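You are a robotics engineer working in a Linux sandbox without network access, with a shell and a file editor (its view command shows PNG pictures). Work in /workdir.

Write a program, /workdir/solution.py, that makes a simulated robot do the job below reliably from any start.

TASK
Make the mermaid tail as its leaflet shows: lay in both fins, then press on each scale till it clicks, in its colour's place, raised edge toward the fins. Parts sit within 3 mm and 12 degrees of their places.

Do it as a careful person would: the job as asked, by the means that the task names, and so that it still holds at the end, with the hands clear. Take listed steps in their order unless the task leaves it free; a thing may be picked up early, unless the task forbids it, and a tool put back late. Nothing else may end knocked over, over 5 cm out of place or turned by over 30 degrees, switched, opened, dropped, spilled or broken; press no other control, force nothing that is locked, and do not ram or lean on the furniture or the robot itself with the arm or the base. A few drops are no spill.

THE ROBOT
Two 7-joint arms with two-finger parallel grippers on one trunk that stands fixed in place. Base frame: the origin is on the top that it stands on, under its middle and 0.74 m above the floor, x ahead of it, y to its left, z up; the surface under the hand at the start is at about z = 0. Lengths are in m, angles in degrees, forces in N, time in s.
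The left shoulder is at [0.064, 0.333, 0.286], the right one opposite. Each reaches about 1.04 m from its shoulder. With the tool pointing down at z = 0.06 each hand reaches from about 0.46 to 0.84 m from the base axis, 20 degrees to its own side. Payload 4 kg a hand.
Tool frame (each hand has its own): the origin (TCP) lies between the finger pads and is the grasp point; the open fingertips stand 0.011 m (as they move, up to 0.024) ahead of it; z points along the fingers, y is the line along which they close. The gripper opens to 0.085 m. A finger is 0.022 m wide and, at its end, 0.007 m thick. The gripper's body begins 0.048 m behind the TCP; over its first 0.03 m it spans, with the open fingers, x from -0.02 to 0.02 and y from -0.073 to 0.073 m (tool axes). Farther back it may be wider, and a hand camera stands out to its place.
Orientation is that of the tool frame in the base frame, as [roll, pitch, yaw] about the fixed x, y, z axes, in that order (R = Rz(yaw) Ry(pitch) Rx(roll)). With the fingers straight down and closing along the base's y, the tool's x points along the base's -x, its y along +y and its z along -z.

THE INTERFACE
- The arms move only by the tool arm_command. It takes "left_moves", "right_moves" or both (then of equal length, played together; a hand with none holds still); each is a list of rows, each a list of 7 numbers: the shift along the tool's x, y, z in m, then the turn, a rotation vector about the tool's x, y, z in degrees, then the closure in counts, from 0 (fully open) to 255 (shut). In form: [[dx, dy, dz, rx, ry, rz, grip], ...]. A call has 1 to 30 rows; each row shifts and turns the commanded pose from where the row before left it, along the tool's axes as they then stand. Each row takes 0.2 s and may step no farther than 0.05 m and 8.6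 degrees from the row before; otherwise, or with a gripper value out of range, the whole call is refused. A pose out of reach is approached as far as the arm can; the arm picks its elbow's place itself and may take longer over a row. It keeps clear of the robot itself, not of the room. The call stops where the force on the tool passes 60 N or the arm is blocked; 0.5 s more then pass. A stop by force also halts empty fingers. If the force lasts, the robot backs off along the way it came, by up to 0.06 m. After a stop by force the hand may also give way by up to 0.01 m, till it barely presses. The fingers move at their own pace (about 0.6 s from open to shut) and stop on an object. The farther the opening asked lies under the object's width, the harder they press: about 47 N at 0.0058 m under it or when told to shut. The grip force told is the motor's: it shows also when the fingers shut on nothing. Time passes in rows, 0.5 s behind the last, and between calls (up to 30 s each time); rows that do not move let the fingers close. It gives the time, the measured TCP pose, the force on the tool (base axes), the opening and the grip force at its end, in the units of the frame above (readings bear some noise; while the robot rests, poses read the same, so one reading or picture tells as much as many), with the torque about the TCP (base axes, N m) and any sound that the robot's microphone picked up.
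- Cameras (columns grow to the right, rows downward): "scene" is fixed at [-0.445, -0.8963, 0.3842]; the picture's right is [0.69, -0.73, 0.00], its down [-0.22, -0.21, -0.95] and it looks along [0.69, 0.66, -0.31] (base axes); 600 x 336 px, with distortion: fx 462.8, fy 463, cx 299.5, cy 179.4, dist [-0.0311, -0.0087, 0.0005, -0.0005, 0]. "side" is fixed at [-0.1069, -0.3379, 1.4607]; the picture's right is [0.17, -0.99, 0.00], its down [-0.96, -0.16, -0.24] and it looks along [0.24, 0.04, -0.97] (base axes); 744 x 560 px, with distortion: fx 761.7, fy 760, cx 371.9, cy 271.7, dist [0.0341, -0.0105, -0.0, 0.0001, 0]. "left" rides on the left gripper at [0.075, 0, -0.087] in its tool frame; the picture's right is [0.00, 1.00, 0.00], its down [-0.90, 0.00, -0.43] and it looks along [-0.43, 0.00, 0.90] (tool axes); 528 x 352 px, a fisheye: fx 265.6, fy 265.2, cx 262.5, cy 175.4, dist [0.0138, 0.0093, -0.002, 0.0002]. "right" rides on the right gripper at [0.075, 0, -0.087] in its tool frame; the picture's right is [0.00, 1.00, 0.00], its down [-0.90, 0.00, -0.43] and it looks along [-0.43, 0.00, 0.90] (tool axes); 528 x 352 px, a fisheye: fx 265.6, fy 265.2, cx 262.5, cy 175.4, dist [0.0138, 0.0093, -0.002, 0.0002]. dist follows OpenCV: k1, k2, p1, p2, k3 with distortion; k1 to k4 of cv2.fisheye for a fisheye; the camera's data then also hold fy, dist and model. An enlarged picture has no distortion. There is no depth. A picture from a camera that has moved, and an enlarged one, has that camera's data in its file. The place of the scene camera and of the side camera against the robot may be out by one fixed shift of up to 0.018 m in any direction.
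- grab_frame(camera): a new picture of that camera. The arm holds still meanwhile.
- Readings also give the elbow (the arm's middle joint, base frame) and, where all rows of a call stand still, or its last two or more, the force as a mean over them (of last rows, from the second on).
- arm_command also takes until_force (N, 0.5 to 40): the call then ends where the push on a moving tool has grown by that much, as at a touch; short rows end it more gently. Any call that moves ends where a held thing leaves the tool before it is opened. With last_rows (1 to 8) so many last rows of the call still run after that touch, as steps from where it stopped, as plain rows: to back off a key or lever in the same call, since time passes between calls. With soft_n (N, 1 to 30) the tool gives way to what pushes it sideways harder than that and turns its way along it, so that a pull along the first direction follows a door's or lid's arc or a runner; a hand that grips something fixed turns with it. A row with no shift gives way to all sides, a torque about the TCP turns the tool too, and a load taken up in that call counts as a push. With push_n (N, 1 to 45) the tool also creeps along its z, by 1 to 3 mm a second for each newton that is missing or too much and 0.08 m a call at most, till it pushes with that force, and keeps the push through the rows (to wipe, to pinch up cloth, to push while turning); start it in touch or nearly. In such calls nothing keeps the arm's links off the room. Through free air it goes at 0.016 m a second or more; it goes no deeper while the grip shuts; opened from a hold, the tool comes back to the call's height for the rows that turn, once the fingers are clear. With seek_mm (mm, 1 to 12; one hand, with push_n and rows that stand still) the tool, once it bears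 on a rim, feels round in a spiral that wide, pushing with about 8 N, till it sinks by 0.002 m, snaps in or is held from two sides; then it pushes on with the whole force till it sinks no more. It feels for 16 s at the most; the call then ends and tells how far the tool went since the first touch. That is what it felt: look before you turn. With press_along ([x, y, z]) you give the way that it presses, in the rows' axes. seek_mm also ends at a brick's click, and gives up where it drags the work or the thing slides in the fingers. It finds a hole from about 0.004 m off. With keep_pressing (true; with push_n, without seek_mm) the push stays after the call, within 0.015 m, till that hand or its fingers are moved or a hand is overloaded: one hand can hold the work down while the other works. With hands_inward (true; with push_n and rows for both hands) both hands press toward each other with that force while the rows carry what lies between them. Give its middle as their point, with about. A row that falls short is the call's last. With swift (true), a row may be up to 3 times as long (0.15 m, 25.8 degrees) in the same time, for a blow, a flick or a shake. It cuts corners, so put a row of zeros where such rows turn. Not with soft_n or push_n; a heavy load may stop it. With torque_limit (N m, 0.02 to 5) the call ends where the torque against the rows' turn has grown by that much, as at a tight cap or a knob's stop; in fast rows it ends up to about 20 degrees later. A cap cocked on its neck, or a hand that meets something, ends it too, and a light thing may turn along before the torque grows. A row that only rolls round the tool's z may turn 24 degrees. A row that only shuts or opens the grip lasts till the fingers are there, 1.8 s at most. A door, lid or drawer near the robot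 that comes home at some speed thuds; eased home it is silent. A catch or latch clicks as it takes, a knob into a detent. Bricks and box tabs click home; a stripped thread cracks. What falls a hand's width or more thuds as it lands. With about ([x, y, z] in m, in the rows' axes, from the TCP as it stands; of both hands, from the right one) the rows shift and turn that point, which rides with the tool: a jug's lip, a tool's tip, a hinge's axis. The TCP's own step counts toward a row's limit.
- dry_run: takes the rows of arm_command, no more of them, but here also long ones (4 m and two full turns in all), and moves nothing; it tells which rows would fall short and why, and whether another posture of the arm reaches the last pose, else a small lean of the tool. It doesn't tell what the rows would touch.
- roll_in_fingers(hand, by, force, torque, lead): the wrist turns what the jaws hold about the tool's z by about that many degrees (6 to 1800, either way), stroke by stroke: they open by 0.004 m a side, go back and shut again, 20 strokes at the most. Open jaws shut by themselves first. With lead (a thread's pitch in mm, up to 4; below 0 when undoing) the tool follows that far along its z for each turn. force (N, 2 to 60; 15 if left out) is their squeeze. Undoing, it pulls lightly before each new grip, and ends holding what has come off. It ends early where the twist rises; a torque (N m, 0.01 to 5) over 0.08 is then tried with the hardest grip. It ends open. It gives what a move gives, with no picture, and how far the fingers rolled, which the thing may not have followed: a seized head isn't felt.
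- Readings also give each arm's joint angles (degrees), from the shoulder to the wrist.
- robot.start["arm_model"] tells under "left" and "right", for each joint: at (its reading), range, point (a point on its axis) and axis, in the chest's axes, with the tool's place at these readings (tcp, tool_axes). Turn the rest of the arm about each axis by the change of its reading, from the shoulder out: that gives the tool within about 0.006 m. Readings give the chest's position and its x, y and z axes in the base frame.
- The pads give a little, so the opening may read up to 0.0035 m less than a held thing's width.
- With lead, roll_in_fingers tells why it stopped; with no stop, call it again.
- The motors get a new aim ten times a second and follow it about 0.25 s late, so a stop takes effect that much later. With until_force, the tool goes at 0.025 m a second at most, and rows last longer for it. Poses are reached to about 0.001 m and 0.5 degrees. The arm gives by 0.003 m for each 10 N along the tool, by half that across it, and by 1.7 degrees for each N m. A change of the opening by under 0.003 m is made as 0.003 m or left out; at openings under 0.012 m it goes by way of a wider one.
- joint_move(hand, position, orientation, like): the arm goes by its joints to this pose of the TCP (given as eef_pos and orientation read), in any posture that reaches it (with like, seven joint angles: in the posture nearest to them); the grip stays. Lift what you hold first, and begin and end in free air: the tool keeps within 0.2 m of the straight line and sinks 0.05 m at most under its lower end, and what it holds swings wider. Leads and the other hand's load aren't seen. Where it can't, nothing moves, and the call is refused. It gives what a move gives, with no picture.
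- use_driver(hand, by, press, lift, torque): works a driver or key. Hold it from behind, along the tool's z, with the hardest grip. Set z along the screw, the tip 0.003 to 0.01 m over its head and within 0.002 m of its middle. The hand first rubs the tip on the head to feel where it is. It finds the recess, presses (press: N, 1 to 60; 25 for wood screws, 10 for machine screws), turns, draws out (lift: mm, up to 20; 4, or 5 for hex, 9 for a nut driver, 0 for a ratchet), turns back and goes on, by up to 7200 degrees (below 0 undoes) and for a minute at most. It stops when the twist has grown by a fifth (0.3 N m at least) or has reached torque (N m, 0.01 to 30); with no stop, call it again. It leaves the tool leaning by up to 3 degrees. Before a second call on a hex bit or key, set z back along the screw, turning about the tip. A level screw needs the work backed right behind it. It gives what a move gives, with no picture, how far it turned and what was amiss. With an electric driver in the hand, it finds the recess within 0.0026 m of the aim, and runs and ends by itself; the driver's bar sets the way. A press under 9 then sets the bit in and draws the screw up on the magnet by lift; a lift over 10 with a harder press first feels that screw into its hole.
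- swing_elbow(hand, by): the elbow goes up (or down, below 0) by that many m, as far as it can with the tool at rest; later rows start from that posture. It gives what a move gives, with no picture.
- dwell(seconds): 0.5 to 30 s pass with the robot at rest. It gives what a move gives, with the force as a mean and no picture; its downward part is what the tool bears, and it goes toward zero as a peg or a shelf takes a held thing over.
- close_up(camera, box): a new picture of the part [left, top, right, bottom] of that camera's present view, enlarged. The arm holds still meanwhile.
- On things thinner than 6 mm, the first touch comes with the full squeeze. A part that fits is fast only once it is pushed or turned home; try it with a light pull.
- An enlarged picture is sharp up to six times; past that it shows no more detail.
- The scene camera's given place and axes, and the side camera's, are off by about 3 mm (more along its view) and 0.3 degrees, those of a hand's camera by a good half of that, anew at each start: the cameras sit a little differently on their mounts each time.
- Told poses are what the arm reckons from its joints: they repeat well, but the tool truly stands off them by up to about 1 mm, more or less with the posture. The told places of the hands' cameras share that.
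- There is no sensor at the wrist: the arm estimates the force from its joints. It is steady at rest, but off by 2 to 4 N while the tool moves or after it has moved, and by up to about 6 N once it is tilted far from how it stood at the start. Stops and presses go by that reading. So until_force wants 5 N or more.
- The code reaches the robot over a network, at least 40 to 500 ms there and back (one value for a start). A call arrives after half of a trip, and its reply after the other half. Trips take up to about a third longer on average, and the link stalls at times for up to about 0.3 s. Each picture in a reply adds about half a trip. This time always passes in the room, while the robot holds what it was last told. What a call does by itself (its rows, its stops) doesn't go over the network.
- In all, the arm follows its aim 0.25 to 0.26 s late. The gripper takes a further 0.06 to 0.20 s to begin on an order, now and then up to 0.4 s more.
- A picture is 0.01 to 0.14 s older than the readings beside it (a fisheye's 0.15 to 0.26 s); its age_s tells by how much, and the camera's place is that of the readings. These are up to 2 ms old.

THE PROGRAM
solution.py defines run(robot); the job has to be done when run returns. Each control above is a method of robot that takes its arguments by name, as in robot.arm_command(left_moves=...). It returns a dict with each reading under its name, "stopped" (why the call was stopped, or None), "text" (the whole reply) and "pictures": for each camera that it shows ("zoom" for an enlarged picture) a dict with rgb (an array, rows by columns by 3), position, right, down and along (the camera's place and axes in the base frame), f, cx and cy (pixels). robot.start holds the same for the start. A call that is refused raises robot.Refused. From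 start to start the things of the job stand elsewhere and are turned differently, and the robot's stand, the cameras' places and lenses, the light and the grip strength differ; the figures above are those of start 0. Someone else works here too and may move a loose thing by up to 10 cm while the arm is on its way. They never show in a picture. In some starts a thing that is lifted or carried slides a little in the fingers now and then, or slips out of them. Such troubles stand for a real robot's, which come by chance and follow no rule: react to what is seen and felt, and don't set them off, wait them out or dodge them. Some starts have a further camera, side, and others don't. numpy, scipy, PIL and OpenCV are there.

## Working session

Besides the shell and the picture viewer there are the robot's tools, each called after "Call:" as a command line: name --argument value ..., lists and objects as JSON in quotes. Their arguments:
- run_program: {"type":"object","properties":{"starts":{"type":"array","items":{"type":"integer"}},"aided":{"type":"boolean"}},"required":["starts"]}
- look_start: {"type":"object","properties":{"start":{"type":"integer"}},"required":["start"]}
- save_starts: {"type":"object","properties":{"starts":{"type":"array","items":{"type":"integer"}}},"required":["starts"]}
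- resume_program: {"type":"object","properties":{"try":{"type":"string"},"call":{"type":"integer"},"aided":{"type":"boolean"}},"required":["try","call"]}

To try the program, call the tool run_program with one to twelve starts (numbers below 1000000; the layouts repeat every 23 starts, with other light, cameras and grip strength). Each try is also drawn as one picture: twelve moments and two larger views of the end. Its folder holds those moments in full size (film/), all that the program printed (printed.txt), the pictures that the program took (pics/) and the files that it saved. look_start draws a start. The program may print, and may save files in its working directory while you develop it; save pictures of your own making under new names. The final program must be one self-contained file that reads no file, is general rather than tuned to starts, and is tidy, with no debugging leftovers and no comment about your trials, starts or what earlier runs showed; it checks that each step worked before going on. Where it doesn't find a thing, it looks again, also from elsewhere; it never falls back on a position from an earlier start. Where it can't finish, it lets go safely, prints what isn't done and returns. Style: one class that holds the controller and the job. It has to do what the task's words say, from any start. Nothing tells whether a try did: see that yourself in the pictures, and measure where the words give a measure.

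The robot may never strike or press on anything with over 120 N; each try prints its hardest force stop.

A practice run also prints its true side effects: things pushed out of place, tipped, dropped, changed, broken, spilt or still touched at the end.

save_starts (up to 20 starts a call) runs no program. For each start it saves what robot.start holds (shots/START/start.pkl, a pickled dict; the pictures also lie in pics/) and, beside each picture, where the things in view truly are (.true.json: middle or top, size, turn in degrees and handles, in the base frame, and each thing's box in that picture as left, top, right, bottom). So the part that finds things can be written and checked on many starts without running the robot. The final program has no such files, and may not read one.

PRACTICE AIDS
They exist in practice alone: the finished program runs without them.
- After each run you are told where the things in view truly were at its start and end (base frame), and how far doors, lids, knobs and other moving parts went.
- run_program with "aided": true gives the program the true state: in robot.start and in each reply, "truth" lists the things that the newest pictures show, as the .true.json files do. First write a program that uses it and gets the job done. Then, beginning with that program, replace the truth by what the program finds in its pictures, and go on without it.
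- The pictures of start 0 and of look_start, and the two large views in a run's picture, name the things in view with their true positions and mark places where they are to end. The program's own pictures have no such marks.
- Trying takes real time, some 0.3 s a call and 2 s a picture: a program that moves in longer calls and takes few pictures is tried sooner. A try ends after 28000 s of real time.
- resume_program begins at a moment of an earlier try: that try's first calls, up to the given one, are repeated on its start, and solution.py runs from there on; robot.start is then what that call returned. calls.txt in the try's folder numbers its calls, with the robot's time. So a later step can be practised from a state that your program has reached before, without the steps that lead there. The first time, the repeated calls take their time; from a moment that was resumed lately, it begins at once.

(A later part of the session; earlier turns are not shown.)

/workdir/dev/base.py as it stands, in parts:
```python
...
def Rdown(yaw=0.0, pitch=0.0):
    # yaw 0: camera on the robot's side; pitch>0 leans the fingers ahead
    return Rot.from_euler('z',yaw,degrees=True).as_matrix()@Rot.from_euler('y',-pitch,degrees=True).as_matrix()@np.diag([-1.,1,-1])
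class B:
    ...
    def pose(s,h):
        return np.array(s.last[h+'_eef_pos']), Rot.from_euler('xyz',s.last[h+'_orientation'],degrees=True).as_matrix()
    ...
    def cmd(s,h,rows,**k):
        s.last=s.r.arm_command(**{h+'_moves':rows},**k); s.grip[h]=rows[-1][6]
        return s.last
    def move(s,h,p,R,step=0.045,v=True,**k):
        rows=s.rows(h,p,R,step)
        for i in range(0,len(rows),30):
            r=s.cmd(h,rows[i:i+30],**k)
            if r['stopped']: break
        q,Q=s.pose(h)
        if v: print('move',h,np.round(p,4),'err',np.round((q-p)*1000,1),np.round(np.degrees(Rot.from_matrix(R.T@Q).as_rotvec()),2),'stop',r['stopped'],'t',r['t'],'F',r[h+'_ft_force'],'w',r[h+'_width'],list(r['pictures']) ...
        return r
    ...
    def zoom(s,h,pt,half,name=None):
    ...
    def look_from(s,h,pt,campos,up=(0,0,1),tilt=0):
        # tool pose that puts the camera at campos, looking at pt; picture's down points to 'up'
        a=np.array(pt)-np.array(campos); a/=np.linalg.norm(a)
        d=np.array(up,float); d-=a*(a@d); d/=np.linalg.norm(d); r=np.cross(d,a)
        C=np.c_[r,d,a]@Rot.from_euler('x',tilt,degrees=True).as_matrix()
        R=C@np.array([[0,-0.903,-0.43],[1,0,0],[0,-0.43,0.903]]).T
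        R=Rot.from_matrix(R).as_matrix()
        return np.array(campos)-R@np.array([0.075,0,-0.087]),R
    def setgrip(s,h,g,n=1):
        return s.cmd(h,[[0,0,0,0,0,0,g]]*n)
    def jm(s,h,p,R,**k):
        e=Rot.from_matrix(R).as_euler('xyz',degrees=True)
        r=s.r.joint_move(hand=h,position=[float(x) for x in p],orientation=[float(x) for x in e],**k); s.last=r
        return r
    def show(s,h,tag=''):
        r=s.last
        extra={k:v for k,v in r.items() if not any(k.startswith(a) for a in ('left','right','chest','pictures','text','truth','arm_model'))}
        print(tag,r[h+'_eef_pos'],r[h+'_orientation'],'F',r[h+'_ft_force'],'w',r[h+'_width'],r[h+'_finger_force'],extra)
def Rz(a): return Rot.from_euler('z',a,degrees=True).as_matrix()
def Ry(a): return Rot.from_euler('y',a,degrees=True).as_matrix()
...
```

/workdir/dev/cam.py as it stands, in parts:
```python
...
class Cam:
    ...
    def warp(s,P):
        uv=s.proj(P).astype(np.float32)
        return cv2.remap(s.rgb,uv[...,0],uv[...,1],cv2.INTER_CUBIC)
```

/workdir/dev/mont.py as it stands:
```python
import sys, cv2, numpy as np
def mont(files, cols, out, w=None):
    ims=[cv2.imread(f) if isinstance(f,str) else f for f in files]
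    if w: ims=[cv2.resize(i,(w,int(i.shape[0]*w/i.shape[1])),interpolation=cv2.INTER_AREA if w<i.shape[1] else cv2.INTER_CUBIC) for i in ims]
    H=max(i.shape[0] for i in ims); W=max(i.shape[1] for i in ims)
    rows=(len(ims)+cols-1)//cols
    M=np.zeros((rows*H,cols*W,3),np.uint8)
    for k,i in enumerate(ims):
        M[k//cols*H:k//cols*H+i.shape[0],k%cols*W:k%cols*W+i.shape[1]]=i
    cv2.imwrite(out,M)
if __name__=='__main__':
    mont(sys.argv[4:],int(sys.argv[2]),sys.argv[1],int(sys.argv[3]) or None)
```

```bash
cd /workdir && cut -c1-260 runs/009_start3/printed.txt | head -34
```

```text
near [0.3071, 0.0277, 0.0537] [166.0, 0.0, -1.8] F [1.4, 0.1, 1.0] w 0.05 45.7 {'stopped': None, 't': 26.7}
step [0.307, 0.0278, 0.0526] [166.0, 0.0, -1.9] F [1.4, 0.9, 0.8] w 0.05 46.1 {'stopped': None, 't': 27.6}
step [0.3069, 0.0278, 0.0514] [166.0, 0.0, -1.9] F [1.7, 1.0, 1.0] w 0.05 46.2 {'stopped': None, 't': 28.5}
step [0.3069, 0.0279, 0.0502] [166.0, 0.0, -1.9] F [0.9, 1.1, 0.1] w 0.05 46.2 {'stopped': None, 't': 29.4}
step [0.3067, 0.0278, 0.0492] [166.0, 0.0, -1.9] F [0.4, 0.2, -0.2] w 0.05 46.4 {'stopped': None, 't': 30.2}
step [0.3067, 0.0276, 0.0482] [166.0, 0.0, -1.9] F [0.6, 0.2, 0.2] w 0.05 46.1 {'stopped': None, 't': 31.1}
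step [0.3067, 0.0277, 0.0472] [166.0, 0.0, -1.9] F [1.9, 1.2, 0.5] w 0.05 46.3 {'stopped': None, 't': 31.9}
step [0.3066, 0.0277, 0.0463] [166.0, 0.0, -1.9] F [1.0, 0.4, 0.1] w 0.05 46.3 {'stopped': None, 't': 32.8}
step [0.3068, 0.0275, 0.046] [166.0, -0.1, -1.9] F [1.1, 0.7, 2.2] w 0.05 45.7 {'stopped': None, 't': 33.7}
step [0.3068, 0.0276, 0.0459] [165.9, -0.1, -1.9] F [1.0, 0.8, 3.3] w 0.05 46.1 {'stopped': None, 't': 34.6}
step [0.3068, 0.0275, 0.0459] [165.9, -0.1, -1.9] F [0.6, 1.1, 5.5] w 0.05 46.1 {'stopped': None, 't': 35.5}
step [0.3068, 0.0275, 0.0459] [165.9, -0.1, -1.9] F [0.1, 1.6, 8.1] w 0.05 46.0 {'stopped': None, 't': 36.4}
step [0.3068, 0.0275, 0.0459] [165.9, -0.1, -1.9] F [-0.3, 1.9, 10.4] w 0.05 47.2 {'stopped': None, 't': 37.3}
step [0.3068, 0.0275, 0.0458] [165.8, -0.1, -1.9] F [-0.7, 2.3, 12.8] w 0.05 46.2 {'stopped': None, 't': 38.1}
step [0.3068, 0.0275, 0.0458] [165.8, -0.1, -1.9] F [-1.1, 2.7, 15.2] w 0.05 46.3 {'stopped': None, 't': 39.0}
step [0.3068, 0.0275, 0.0458] [165.8, -0.1, -1.9] F [-1.5, 3.1, 17.6] w 0.05 46.6 {'stopped': None, 't': 39.8}
step [0.3069, 0.0276, 0.0454] [165.8, -0.1, -2.0] F [-1.9, 3.4, 20.0] w 0.05 46.8 {'stopped': None, 't': 40.7}
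step [0.3069, 0.0276, 0.0454] [165.8, -0.1, -2.0] F [-2.3, 3.8, 22.4] w 0.05 46.3 {'stopped': None, 't': 41.5}
step [0.3069, 0.0276, 0.0454] [165.7, -0.1, -2.0] F [-2.6, 4.2, 24.8] w 0.05 46.8 {'stopped': None, 't': 42.4}
step [0.3068, 0.0275, 0.0454] [165.8, -0.1, -2.0] F [-3.4, 6.4, 27.6] w 0.05 46.5 {'stopped': None, 't': 43.3}
step [0.3068, 0.0275, 0.0453] [165.7, -0.2, -2.0] F [-3.4, 5.1, 29.5] w 0.05 46.5 {'stopped': None, 't': 44.1}
   truth {'name': 'pink tail scale', 'centre': [0.307, 0.023, 0.025], 'size': [0.049, 0.044, 0.019], 'yaw': -92.0, 'tilt': 0, 'foot_top_z': [0.015, 0.035]}
pull [0.3064, 0.0272, 0.0465] [166.1, 0.0, -1.9] F [1.0, 1.5, -1.0] w 0.05 46.0 {'stopped': None, 't': 46.1}
   truth {'name': 'pink tail scale', 'centre': [0.306, 0.023, 0.026], 'size': [0.049, 0.044, 0.019], 'yaw': -92.0, 'tilt': 0, 'foot_top_z': [0.016, 0.036]}
open [0.3064, 0.0272, 0.0466] [166.0, 0.0, -1.9] F [1.0, 1.2, -1.1] w 0.0572 0.1 {'stopped': None, 't': 47.9}
   truth {'name': 'pink tail scale', 'centre': [0.306, 0.023, 0.025], 'size': [0.049, 0.044, 0.019], 'yaw': -92.0, 'tilt': 0, 'foot_top_z': [0.015, 0.035]}
step [0.3065, 0.0216, 0.0608] [180.0, -0.1, -0.1] F [0.3, -0.5, 0.4] w 0.0 37.6 {'stopped': None, 't': 53.4}
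step [0.3068, 0.0218, 0.0587] [180.0, -0.1, -0.1] F [0.6, -0.8, 0.0] w 0.0 37.7 {'stopped': None, 't': 54.3}
step [0.3066, 0.0217, 0.0567] [180.0, -0.1, -0.1] F [0.7, 0.5, -0.1] w 0.0 37.7 {'stopped': None, 't': 55.2}
step [0.3068, 0.0216, 0.0559] [180.0, -0.2, -0.1] F [0.2, 0.7, 3.5] w 0.0 37.8 {'stopped': None, 't': 56.1}
step [0.3069, 0.0216, 0.0559] [179.8, -0.2, -0.1] F [-0.1, 0.5, 6.7] w 0.0 37.6 {'stopped': None, 't': 57.0}
step [0.3071, 0.0215, 0.0558] [179.7, -0.2, -0.1] F [-0.7, 1.3, 11.2] w 0.0 38.0 {'stopped': None, 't': 57.9}
step [0.3071, 0.0215, 0.0557] [179.7, -0.2, -0.1] F [-1.6, 2.5, 16.1] w 0.0 37.7 {'stopped': None, 't': 58.7}
step [0.3071, 0.0215, 0.0556] [179.6, -0.2, -0.1] F [-2.3, 3.6, 20.7] w 0.0 37.6 {'stopped': None, 't': 59.6}
```

```bash
cd /workdir && python3 - <<'EOF'
s=open('dev/base.py').read()
s=s.replace("""        print(tag,r[h+'_eef_pos']""","""        extra=[l for l in r['text'].split('\\n') if not l.startswith(('t:','left_','right_','chest','left joints','right joints'))]
        print(tag,r['t'],r[h+'_eef_pos']""")
open('dev/base.py','w').write(s)
EOF
cat > dev/e7.py <<'EOF'
def run(robot):
    b=B(robot); h='left'; b.grip[h]=140
    def grasp(hub,yaw,side):
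        R=Rz(yaw)@Ry(-14); n=R[:,2]; y=R[:,0]*side
        G=np.c_[np.cross(y,-n),y,-n]
        return np.array(hub)+Rz(yaw)@[-0.001,0,0.0111]+n*(0.0218-0.002),G
    def rel(d,**k):
        p,R=b.pose(h)
        n=max(1,int(np.ceil(np.linalg.norm(d)/k.pop('step',0.04))))
        return b.cmd(h,[[*[float(x) for x in R.T@np.array(d)/n],0,0,0,b.grip[h]]]*n,**k)
    def peg(i,j):
        return np.array([0.3055,-0.006,0.014])+Rz(-92)@[0.04-i*0.034,j*0.047,0]
    def tr(c):
        t=min((t for t in robot.grab_frame(camera=h)['truth']),key=lambda t:np.linalg.norm(np.array(t['centre'])-c)); print('   truth',t)
    P=peg(2,0); p,G=grasp(P,-92,1)
    b.jm(h,p+[0,0,0.03],G)
    rel([0,0,-0.021],step=0.01); b.show(h,'near')
    rel([0,0,-0.010],step=0.002); b.show(h,'in')
    tr(P)
    b.setgrip(h,85); b.show(h,'open')
    rel([0,0,0.03]); tr(P)
    b.setgrip(h,255)
    b.jm(h,P+[0,0,0.017+0.008]-G[:,2]*0.024,G)
    for i in range(26):
        r=rel([0,0,-0.002]); b.show(h,'step')
        if r[h+'_ft_force'][2]>50 or r['stopped']: break
    tr(P)
    b.zoom(h,P,0.04,'w0')
    rel([0,0,0.05]); tr(P)
    b.setgrip(h,85)
    b.jm(h,p+[0,0,0.03],G)
    rel([0,0,-0.029],step=0.01); b.show(h,'near')
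    b.setgrip(h,140); b.show(h,'grip')
    for i in range(8):
        r=rel([0,0,0.001]); b.show(h,'pull')
    tr(P)
EOF
cat dev/base.py dev/e7.py > solution.py
```

```text
(no output)
```

Call:
resume_program --try "007_start3" --call 11 --aided true

```text
start 3: the program ran to its end; ended at 62 s after 42 calls; force stops 0; side effects: none; picture: runs/010_start3/film.png
truly, at the start (base frame, m): tail form middle [0.305, -0.006, 0.01], turned -92.0 degrees; tail fin middle [0.483, 0.132, 0.005], turned -103.0 degrees; tail fin middle [0.475, -0.058, 0.005], turned -78.0 degrees; purple tail scale middle [0.323, 0.357, 0.022], turned 55.0 degrees; pink tail scale middle [0.442, -0.348, 0.01], turned 85.0 degrees; pink tail scale middle [0.153, 0.039, 0.01], turned -121.0 degrees; purple tail scale middle [0.143, 0.244, 0.01], turned -90.0 degrees; pink tail scale middle [0.494, -0.226, 0.01], turned 97.0 degrees; white tail scale middle [0.324, -0.23, 0.022], turned -141.0 degrees; pink tail scale middle [0.379, -0.489, 0.01], turned 66.0 degrees; purple tail scale middle [0.167, -0.366, 0.01], turned -169.0 degrees; pink tail scale middle [0.214, 0.277, 0.022], turned 70.0 degrees; pink tail scale middle [0.334, 0.48, 0.01], turned 133.0 degrees; purple tail scale middle [0.318, -0.328, 0.022], turned -150.0 degrees; white tail scale middle [0.166, -0.47, 0.01], turned 69.0 degrees; pink tail scale middle [0.46, 0.021, 0.01], turned 54.0 degrees
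truly, at the end (base frame, m): tail form middle [0.305, -0.006, 0.01], turned -92.0 degrees; tail fin middle [0.483, 0.132, 0.005], turned -103.0 degrees; tail fin middle [0.475, -0.058, 0.005], turned -78.0 degrees; purple tail scale middle [0.323, 0.357, 0.022], turned 55.0 degrees; pink tail scale middle [0.442, -0.348, 0.01], turned 85.0 degrees; pink tail scale middle [0.153, 0.039, 0.01], turned -121.0 degrees; purple tail scale middle [0.143, 0.244, 0.01], turned -90.0 degrees; pink tail scale middle [0.494, -0.226, 0.01], turned 97.0 degrees; white tail scale middle [0.324, -0.23, 0.022], turned -141.0 degrees; pink tail scale middle [0.379, -0.489, 0.01], turned 66.0 degrees; purple tail scale middle [0.167, -0.366, 0.01], turned -169.0 degrees; pink tail scale middle [0.214, 0.277, 0.022], turned 70.0 degrees; pink tail scale middle [0.306, 0.023, 0.024], turned -92.0 degrees; purple tail scale middle [0.318, -0.328, 0.022], turned -150.0 degrees; white tail scale middle [0.166, -0.47, 0.01], turned 69.0 degrees; pink tail scale middle [0.46, 0.021, 0.01], turned 54.0 degrees
545] [165.9, -0.1, -1.9] F [0.2, 1.3, 5.2] w 0.0 36.6 []
step 39.4 [0.3068, 0.0276, 0.0544] [165.9, -0.1, -1.9] F [-0.8, 2.5, 10.1] w 0.0 37.0 []
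step 40.3 [0.3068, 0.0276, 0.0543] [165.8, -0.1, -2.0] F [-1.6, 3.5, 14.9] w 0.0 37.3 []
step 41.1 [0.3067, 0.0275, 0.0543] [165.8, -0.1, -2.0] F [-1.9, 4.0, 17.4] w 0.0 37.4 []
step 42.0 [0.3067, 0.0275, 0.0542] [165.7, -0.1, -2.0] F [-2.6, 5.1, 22.1] w 0.0 36.8 []
step 42.9 [0.3067, 0.0276, 0.0542] [165.5, -0.2, -2.0] F [-2.7, 4.4, 26.4] w 0.0 37.2 []
step 43.8 [0.3068, 0.0275, 0.054] [165.5, -0.2, -2.0] F [-3.7, 6.9, 31.3] w 0.0 36.7 []
step 44.7 [0.3066, 0.028, 0.0529] [165.4, -0.2, -2.1] F [-3.4, 5.9, 34.0] w 0.0 36.9 ['heard: snap']
step 45.6 [0.3066, 0.028, 0.0529] [165.4, -0.2, -2.1] F [-4.0, 7.9, 38.8] w 0.0 36.8 []
step 46.4 [0.3066, 0.0281, 0.0528] [165.4, -0.2, -2.1] F [-4.8, 8.8, 43.5] w 0.0 37.7 []
step 47.3 [0.3066, 0.0281, 0.0528] [165.3, -0.3, -2.1] F [-5.5, 9.6, 48.5] w 0.0 36.5 []
step 48.2 [0.3066, 0.0281, 0.0528] [165.2, -0.3, -2.1] F [-6.3, 10.6, 53.2] w 0.0 37.5 []
   truth {'name': 'pink tail scale', 'centre': [0.306, 0.023, 0.024], 'size': [0.049, 0.044, 0.019], 'yaw': -92.0, 'tilt': 0, 'foot_top_z': [0.014, 0.034]}
   truth {'name': 'pink tail scale', 'centre': [0.306, 0.023, 0.024], 'size': [0.049, 0.044, 0.019], 'yaw': -92.0, 'tilt': 0, 'foot_top_z': [0.014, 0.034]}
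near 53.5 [0.3068, 0.0274, 0.0456] [166.0, 0.0, -1.9] F [1.0, 0.5, -0.7] w 0.0572 0.0 []
grip 54.6 [0.3072, 0.0295, 0.0497] [165.8, 0.0, -1.8] F [-0.7, 6.4, 9.5] w 0.0388 3.3 []
pull 55.5 [0.3072, 0.0293, 0.0497] [165.9, 0.0, -1.8] F [-1.0, 6.3, 9.4] w 0.0388 2.9 []
pull 56.5 [0.3071, 0.0293, 0.0499] [165.9, -0.1, -1.8] F [-0.3, 5.1, 6.8] w 0.0388 2.9 []
pull 57.4 [0.3071, 0.0293, 0.05] [166.0, -0.1, -1.8] F [0.0, 4.4, 4.4] w 0.0384 1.1 []
pull 58.2 [0.307, 0.0289, 0.0502] [166.0, 0.0, -1.8] F [0.4, 2.7, 1.5] w 0.038 0.7 []
pull 59.3 [0.3067, 0.0279, 0.0505] [166.1, 0.0, -1.9] F [1.1, 2.8, 0.1] w 0.0384 0.9 ['stopped in row 1 (left hand): the held thing left the tool; the commanded pose is now the measured one']
pull 60.2 [0.3066, 0.0279, 0.0518] [166.0, 0.0, -1.9] F [0.4, 1.4, -1.1] w 0.038 0.0 []
pull 61.2 [0.3065, 0.0281, 0.0525] [166.0, 0.0, -1.9] F [0.4, 1.1, -1.0] w 0.038 0.0 []
pull 62.0 [0.3065, 0.0281, 0.054] [166.0, 0.0, -1.9] F [0.1, 0.3, -1.2] w 0.038 0.1 []
   truth {'name': 'pink tail scale', 'centre': [0.306, 0.023, 0.024], 'size': [0.049, 0.044, 0.019], 'yaw': -92.0, 'tilt': 0, 'foot_top_z': [0.014, 0.034]}
```

```bash
cd /workdir && cut -c1-260 runs/010_start3/printed.txt | head -44
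```

```text
near 26.7 [0.3071, 0.0277, 0.0537] [166.0, 0.0, -1.8] F [1.4, 0.1, 1.0] w 0.05 45.7 []
in 28.4 [0.3069, 0.0277, 0.0455] [165.9, -0.1, -1.9] F [1.1, 1.6, 5.1] w 0.05 46.2 []
   truth {'name': 'pink tail scale', 'centre': [0.307, 0.023, 0.025], 'size': [0.049, 0.044, 0.019], 'yaw': -92.0, 'tilt': 0, 'foot_top_z': [0.015, 0.035]}
open 30.6 [0.3069, 0.0276, 0.0456] [166.0, 0.0, -1.9] F [0.9, 1.7, -0.1] w 0.0572 0.0 []
   truth {'name': 'pink tail scale', 'centre': [0.307, 0.023, 0.025], 'size': [0.049, 0.044, 0.019], 'yaw': -92.0, 'tilt': 0, 'foot_top_z': [0.015, 0.035]}
step 35.0 [0.3067, 0.0282, 0.0605] [166.0, 0.0, -1.9] F [0.5, 1.4, 0.1] w 0.0 37.5 []
step 35.9 [0.3066, 0.028, 0.0582] [166.0, 0.0, -1.9] F [1.1, 1.1, 0.0] w 0.0 37.6 []
step 36.8 [0.3068, 0.0278, 0.0563] [166.0, 0.0, -1.9] F [0.7, 0.9, 0.5] w 0.0 37.8 []
step 37.6 [0.3067, 0.0279, 0.0545] [166.0, 0.0, -1.9] F [1.1, 1.0, 0.7] w 0.0 36.9 []
step 38.6 [0.3068, 0.0277, 0.0545] [165.9, -0.1, -1.9] F [0.2, 1.3, 5.2] w 0.0 36.6 []
step 39.4 [0.3068, 0.0276, 0.0544] [165.9, -0.1, -1.9] F [-0.8, 2.5, 10.1] w 0.0 37.0 []
step 40.3 [0.3068, 0.0276, 0.0543] [165.8, -0.1, -2.0] F [-1.6, 3.5, 14.9] w 0.0 37.3 []
step 41.1 [0.3067, 0.0275, 0.0543] [165.8, -0.1, -2.0] F [-1.9, 4.0, 17.4] w 0.0 37.4 []
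step 42.0 [0.3067, 0.0275, 0.0542] [165.7, -0.1, -2.0] F [-2.6, 5.1, 22.1] w 0.0 36.8 []
step 42.9 [0.3067, 0.0276, 0.0542] [165.5, -0.2, -2.0] F [-2.7, 4.4, 26.4] w 0.0 37.2 []
step 43.8 [0.3068, 0.0275, 0.054] [165.5, -0.2, -2.0] F [-3.7, 6.9, 31.3] w 0.0 36.7 []
step 44.7 [0.3066, 0.028, 0.0529] [165.4, -0.2, -2.1] F [-3.4, 5.9, 34.0] w 0.0 36.9 ['heard: snap']
step 45.6 [0.3066, 0.028, 0.0529] [165.4, -0.2, -2.1] F [-4.0, 7.9, 38.8] w 0.0 36.8 []
step 46.4 [0.3066, 0.0281, 0.0528] [165.4, -0.2, -2.1] F [-4.8, 8.8, 43.5] w 0.0 37.7 []
step 47.3 [0.3066, 0.0281, 0.0528] [165.3, -0.3, -2.1] F [-5.5, 9.6, 48.5] w 0.0 36.5 []
step 48.2 [0.3066, 0.0281, 0.0528] [165.2, -0.3, -2.1] F [-6.3, 10.6, 53.2] w 0.0 37.5 []
   truth {'name': 'pink tail scale', 'centre': [0.306, 0.023, 0.024], 'size': [0.049, 0.044, 0.019], 'yaw': -92.0, 'tilt': 0, 'foot_top_z': [0.014, 0.034]}
   truth {'name': 'pink tail scale', 'centre': [0.306, 0.023, 0.024], 'size': [0.049, 0.044, 0.019], 'yaw': -92.0, 'tilt': 0, 'foot_top_z': [0.014, 0.034]}
near 53.5 [0.3068, 0.0274, 0.0456] [166.0, 0.0, -1.9] F [1.0, 0.5, -0.7] w 0.0572 0.0 []
grip 54.6 [0.3072, 0.0295, 0.0497] [165.8, 0.0, -1.8] F [-0.7, 6.4, 9.5] w 0.0388 3.3 []
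pull 55.5 [0.3072, 0.0293, 0.0497] [165.9, 0.0, -1.8] F [-1.0, 6.3, 9.4] w 0.0388 2.9 []
pull 56.5 [0.3071, 0.0293, 0.0499] [165.9, -0.1, -1.8] F [-0.3, 5.1, 6.8] w 0.0388 2.9 []
pull 57.4 [0.3071, 0.0293, 0.05] [166.0, -0.1, -1.8] F [0.0, 4.4, 4.4] w 0.0384 1.1 []
pull 58.2 [0.307, 0.0289, 0.0502] [166.0, 0.0, -1.8] F [0.4, 2.7, 1.5] w 0.038 0.7 []
pull 59.3 [0.3067, 0.0279, 0.0505] [166.1, 0.0, -1.9] F [1.1, 2.8, 0.1] w 0.0384 0.9 ['stopped in row 1 (left hand): the held thing left the tool; the commanded pose is now the measured one']
pull 60.2 [0.3066, 0.0279, 0.0518] [166.0, 0.0, -1.9] F [0.4, 1.4, -1.1] w 0.038 0.0 []
pull 61.2 [0.3065, 0.0281, 0.0525] [166.0, 0.0, -1.9] F [0.4, 1.1, -1.0] w 0.038 0.0 []
pull 62.0 [0.3065, 0.0281, 0.054] [166.0, 0.0, -1.9] F [0.1, 0.3, -1.2] w 0.038 0.1 []
   truth {'name': 'pink tail scale', 'centre': [0.306, 0.023, 0.024], 'size': [0.049, 0.044, 0.019], 'yaw': -92.0, 'tilt': 0, 'foot_top_z': [0.014, 0.034]}
```

```bash
cd /workdir && cat > dev/t2.py <<'EOF'
import pickle, numpy as np
from scipy.spatial.transform import Rotation as Rot
np.set_printoptions(precision=4,suppress=True,linewidth=150)
for s in (0,3):
  st=pickle.load(open(f'shots/{s}/start.pkl','rb'))
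  for h in ('left','right'):
    m=st['arm_model'][h]; P=np.array(m['point']); A=np.array(m['axis']); A/=np.linalg.norm(A,axis=1)[:,None]
    R=np.eye(3); t=np.zeros(3); P0=[];A0=[]
    for p,a,q in zip(P,A,m['at']):
        P0.append(R@p+t); A0.append(R@a)
        Q=Rot.from_rotvec(-a*np.radians(q)).as_matrix()
        t=t+R@(p-Q@p); R=R@Q
    print(h); print(np.c_[P0,A0]); print(R@m['tcp']+t); print(R@np.array(m['tool_axes']).T)
EOF
python3 dev/t2.py; python3 dev/mont.py dev/m.png 3 0 shots/{1,2,4,7,9,13,17,18,20}/pics/000_scene.png
```

```text
left
[[ 0.06    0.33   -0.1283  0.      0.     -1.    ]
 [ 0.06    0.3354 -0.     -0.0001  1.      0.    ]
 [ 0.06    0.3418  0.2104  0.     -0.      1.    ]
 [ 0.06    0.3354  0.4208 -0.0001  1.      0.0001]
 [ 0.06    0.329   0.6293  0.0001 -0.0001  1.    ]
 [ 0.06    0.3288  0.7352 -0.      1.      0.    ]
 [ 0.06    0.3286  0.9026  0.0001  0.      1.    ]]
[0.06   0.3286 1.0447]
[[-1.     -0.      0.0001]
 [ 0.     -1.      0.    ]
 [ 0.0001  0.      1.    ]]
right
[[ 0.06   -0.33   -0.1283  0.      0.      1.    ]
 [ 0.06   -0.3354  0.      0.0001  1.      0.    ]
 [ 0.06   -0.3417  0.2104  0.     -0.     -1.    ]
 [ 0.06   -0.3353  0.4208  0.0001  1.     -0.    ]
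 [ 0.0599 -0.329   0.6292 -0.     -0.     -1.    ]
 [ 0.06   -0.3288  0.7351  0.      1.     -0.    ]
 [ 0.0599 -0.3286  0.9025 -0.0001 -0.     -1.    ]]
[ 0.0599 -0.3286  1.0446]
[[-1.      0.0001  0.0001]
 [-0.0001 -1.      0.    ]
 [ 0.0001  0.      1.    ]]
left
[[ 0.06    0.33   -0.1283  0.      0.     -1.    ]
 [ 0.06    0.3354  0.      0.0001  1.      0.    ]
 [ 0.06    0.3417  0.2105  0.0001  0.      1.    ]
 [ 0.0599  0.3353  0.4208 -0.      1.      0.    ]
 [ 0.06    0.3289  0.6292  0.0002 -0.0001  1.    ]
 [ 0.0601  0.3288  0.7352  0.0001  1.      0.0001]
 [ 0.0601  0.3286  0.9026  0.0002 -0.0001  1.    ]]
[0.0601 0.3285 1.0447]
[[-1.     -0.0002  0.0002]
 [ 0.0002 -1.     -0.0001]
 [ 0.0002 -0.0001  1.    ]]
right
[[ 0.06   -0.33   -0.1283  0.      0.      1.    ]
 [ 0.06   -0.3354  0.     -0.0001  1.      0.    ]
 [ 0.06   -0.3417  0.2104 -0.0001 -0.     -1.    ]
 [ 0.06   -0.3354  0.4208 -0.0002  1.      0.    ]
 [ 0.06   -0.329   0.6293 -0.0001  0.     -1.    ]
 [ 0.0601 -0.3289  0.7352 -0.0001  1.      0.0001]
 [ 0.0601 -0.3287  0.9026 -0.0001  0.     -1.    ]]
[ 0.0602 -0.3287  1.0447]
[[-1.      0.0001  0.0001]
 [-0.0001 -1.     -0.    ]
 [ 0.0001 -0.      1.    ]]
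```

View /workdir/dev/m.png

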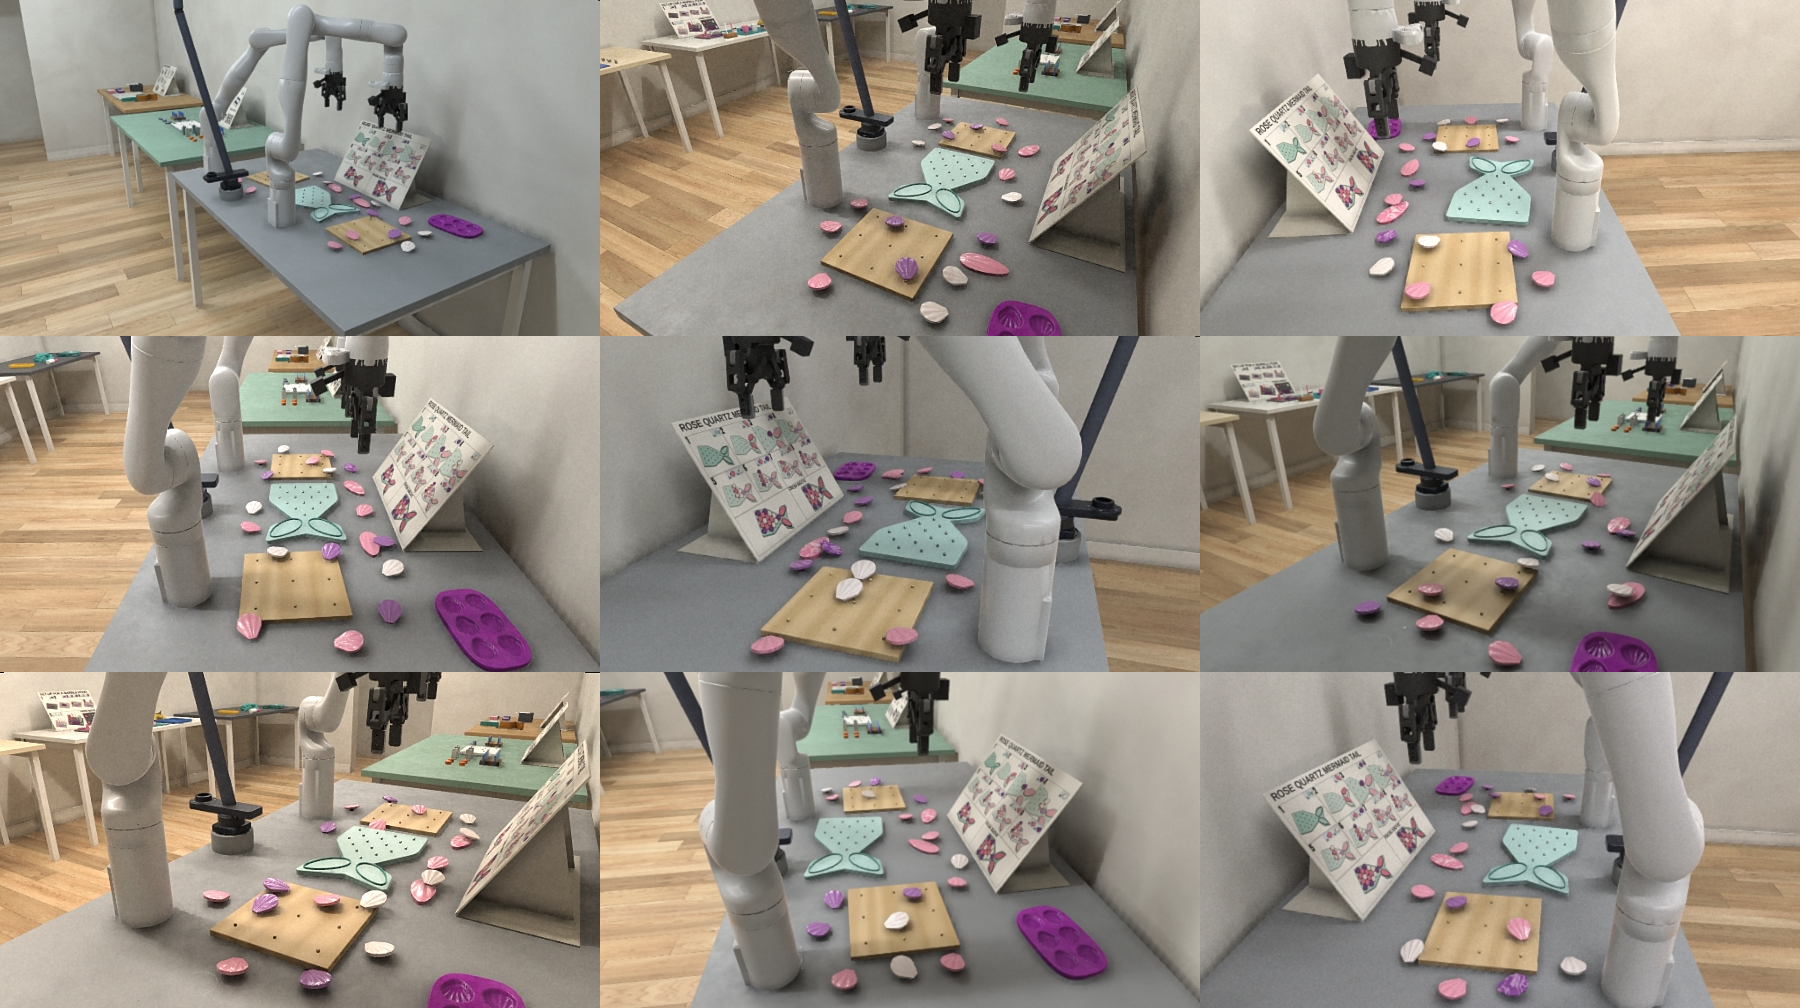

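```bash
cd /workdir && cat > dev/e8.py <<'EOF'
def run(robot):
    b=B(robot)
    b.move('right',[0.36,-0.35,0.30],Rdown(0))
    b.move('left',[0.36,0.30,0.20],Rdown(0))
    T=np.array([0.36,0.30,0.28])
    p,R=b.look_from('right',T,T+[0,-0.50,0.0],tilt=-10)
    b.jm('right',p,R)
    b.zoom('right',T,0.14,'s0')
    b.jm('left',[0.36,0.30,0.20],Rdown(90))
    b.zoom('right',T,0.14,'s1')
    b.setgrip('left',75)
    b.zoom('right',T,0.14,'s2')
    b.zoom('right',T-[0,0,0.07],0.06,'s3')
    b.setgrip('left',255)
    b.zoom('right',T,0.14,'s4')
    b.zoom('right',T-[0,0,0.07],0.06,'s5')
    b.jm('left',[0.36,0.30,0.20],Rdown(0))
    b.zoom('right',T-[0,0,0.07],0.06,'s6')
    b.jm('left',[0.30,0.55,0.30],Rdown(0))
    T=np.array([0.0,0,0.06])
    for k,c in enumerate(([0.25,-0.25,0.2],[0.35,0,0.2])):
        p,R=b.look_from('right',T,c,tilt=-10); b.jm('right',p,R); b.zoom('right',T,0.12,f'p{k}')
    T=np.array([0.64,0,0.12])
    for k,c in enumerate(([0.25,-0.1,0.35],[0.55,-0.6,0.2])):
        p,R=b.look_from('right',T,c,tilt=-10); b.jm('right',p,R); b.zoom('right',T,0.28,f'l{k}')
EOF
cat dev/base.py dev/e8.py > solution.py
```

```text
(no output)
```

Call:
run_program --starts '[3]'

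```text
start 3: the program ran to its end; ended at 68 s after 23 calls; force stops 0; side effects: none; picture: runs/011_start3/film.png
truly, at the start (base frame, m): tail form middle [0.305, -0.006, 0.01], turned -92.0 degrees; tail fin middle [0.483, 0.132, 0.005], turned -103.0 degrees; tail fin middle [0.475, -0.058, 0.005], turned -78.0 degrees; purple tail scale middle [0.323, 0.357, 0.022], turned 55.0 degrees; pink tail scale middle [0.442, -0.348, 0.01], turned 85.0 degrees; pink tail scale middle [0.153, 0.039, 0.01], turned -121.0 degrees; purple tail scale middle [0.143, 0.244, 0.01], turned -90.0 degrees; pink tail scale middle [0.494, -0.226, 0.01], turned 97.0 degrees; white tail scale middle [0.324, -0.23, 0.022], turned -141.0 degrees; pink tail scale middle [0.379, -0.489, 0.01], turned 66.0 degrees; purple tail scale middle [0.167, -0.366, 0.01], turned -169.0 degrees; pink tail scale middle [0.214, 0.277, 0.022], turned 70.0 degrees; pink tail scale middle [0.334, 0.48, 0.01], turned 133.0 degrees; purple tail scale middle [0.318, -0.328, 0.022], turned -150.0 degrees; white tail scale middle [0.166, -0.47, 0.01], turned 69.0 degrees; pink tail scale middle [0.46, 0.021, 0.01], turned 54.0 degrees
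truly, at the end (base frame, m): tail form middle [0.305, -0.006, 0.01], turned -92.0 degrees; tail fin middle [0.483, 0.132, 0.005], turned -103.0 degrees; tail fin middle [0.475, -0.058, 0.005], turned -78.0 degrees; purple tail scale middle [0.323, 0.357, 0.022], turned 55.0 degrees; pink tail scale middle [0.442, -0.348, 0.01], turned 85.0 degrees; pink tail scale middle [0.153, 0.039, 0.01], turned -121.0 degrees; purple tail scale middle [0.143, 0.244, 0.01], turned -90.0 degrees; pink tail scale middle [0.494, -0.226, 0.01], turned 97.0 degrees; white tail scale middle [0.324, -0.23, 0.022], turned -141.0 degrees; pink tail scale middle [0.379, -0.489, 0.01], turned 66.0 degrees; purple tail scale middle [0.167, -0.366, 0.01], turned -169.0 degrees; pink tail scale middle [0.214, 0.277, 0.022], turned 70.0 degrees; pink tail scale middle [0.334, 0.48, 0.01], turned 133.0 degrees; purple tail scale middle [0.318, -0.328, 0.022], turned -150.0 degrees; white tail scale middle [0.166, -0.47, 0.01], turned 69.0 degrees; pink tail scale middle [0.46, 0.021, 0.01], turned 54.0 degrees
move right [ 0.36 -0.35  0.3 ] err [-0.4  0.  -0.5] [ 0.  -0.1  0.2] stop None t 4.0 F [1.5, -0.5, 1.6] w 0.0852 []
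move left [0.36 0.3  0.2 ] err [-0.7  0.5 -0.3] [-0.1 -0.1 -0. ] stop None t 5.4 F [0.7, 1.0, -1.2] w 0.0852 []
```

```bash
cd /workdir && cat > dev/t3.py <<'EOF'
import sys; sys.path.insert(0,'dev')
from cam import *; from mont import mont; import pickle
ims=[]
for n in 's0 s1 s2 s4 s3 s5 s6'.split():
    d=pickle.load(open(f'runs/011_start3/{n}.pkl','rb')); c=Cam(d['pic']); p,R=d['left']
    k=0.13 if n in 's0 s1 s2 s4' else 0.065
    z0=0.08 if k>0.1 else 0.02
    X,Z=np.meshgrid(np.linspace(-k,k,520),np.linspace(z0+k,z0-k,520))
    im=c.warp(np.stack([p[0]+X,p[1]+0*X,p[2]+Z],-1))[:,:,::-1].copy()
    im=np.clip((im/255.)**0.6*255,0,255).astype(np.uint8)
    for g in np.arange(-0.2,0.3,0.02 if k>0.1 else 0.01):
        col=(0,0,255) if abs(g)<1e-6 else (0,200,200)
        u=int(260+g/k*260); v=int(260-(g-z0)/k*260)
        cv2.line(im,(u,0),(u,520),col,1); cv2.line(im,(0,v),(520,v),col,1)
    ims.append(im)
for n in 'p0 p1 l0 l1'.split(): ims.append(pickle.load(open(f'runs/011_start3/{n}.pkl','rb'))['pic']['rgb'][:,:,::-1].copy())
mont(ims,4,'dev/m.png',480)
EOF
python3 dev/t3.py
```

```text
(no output)
```

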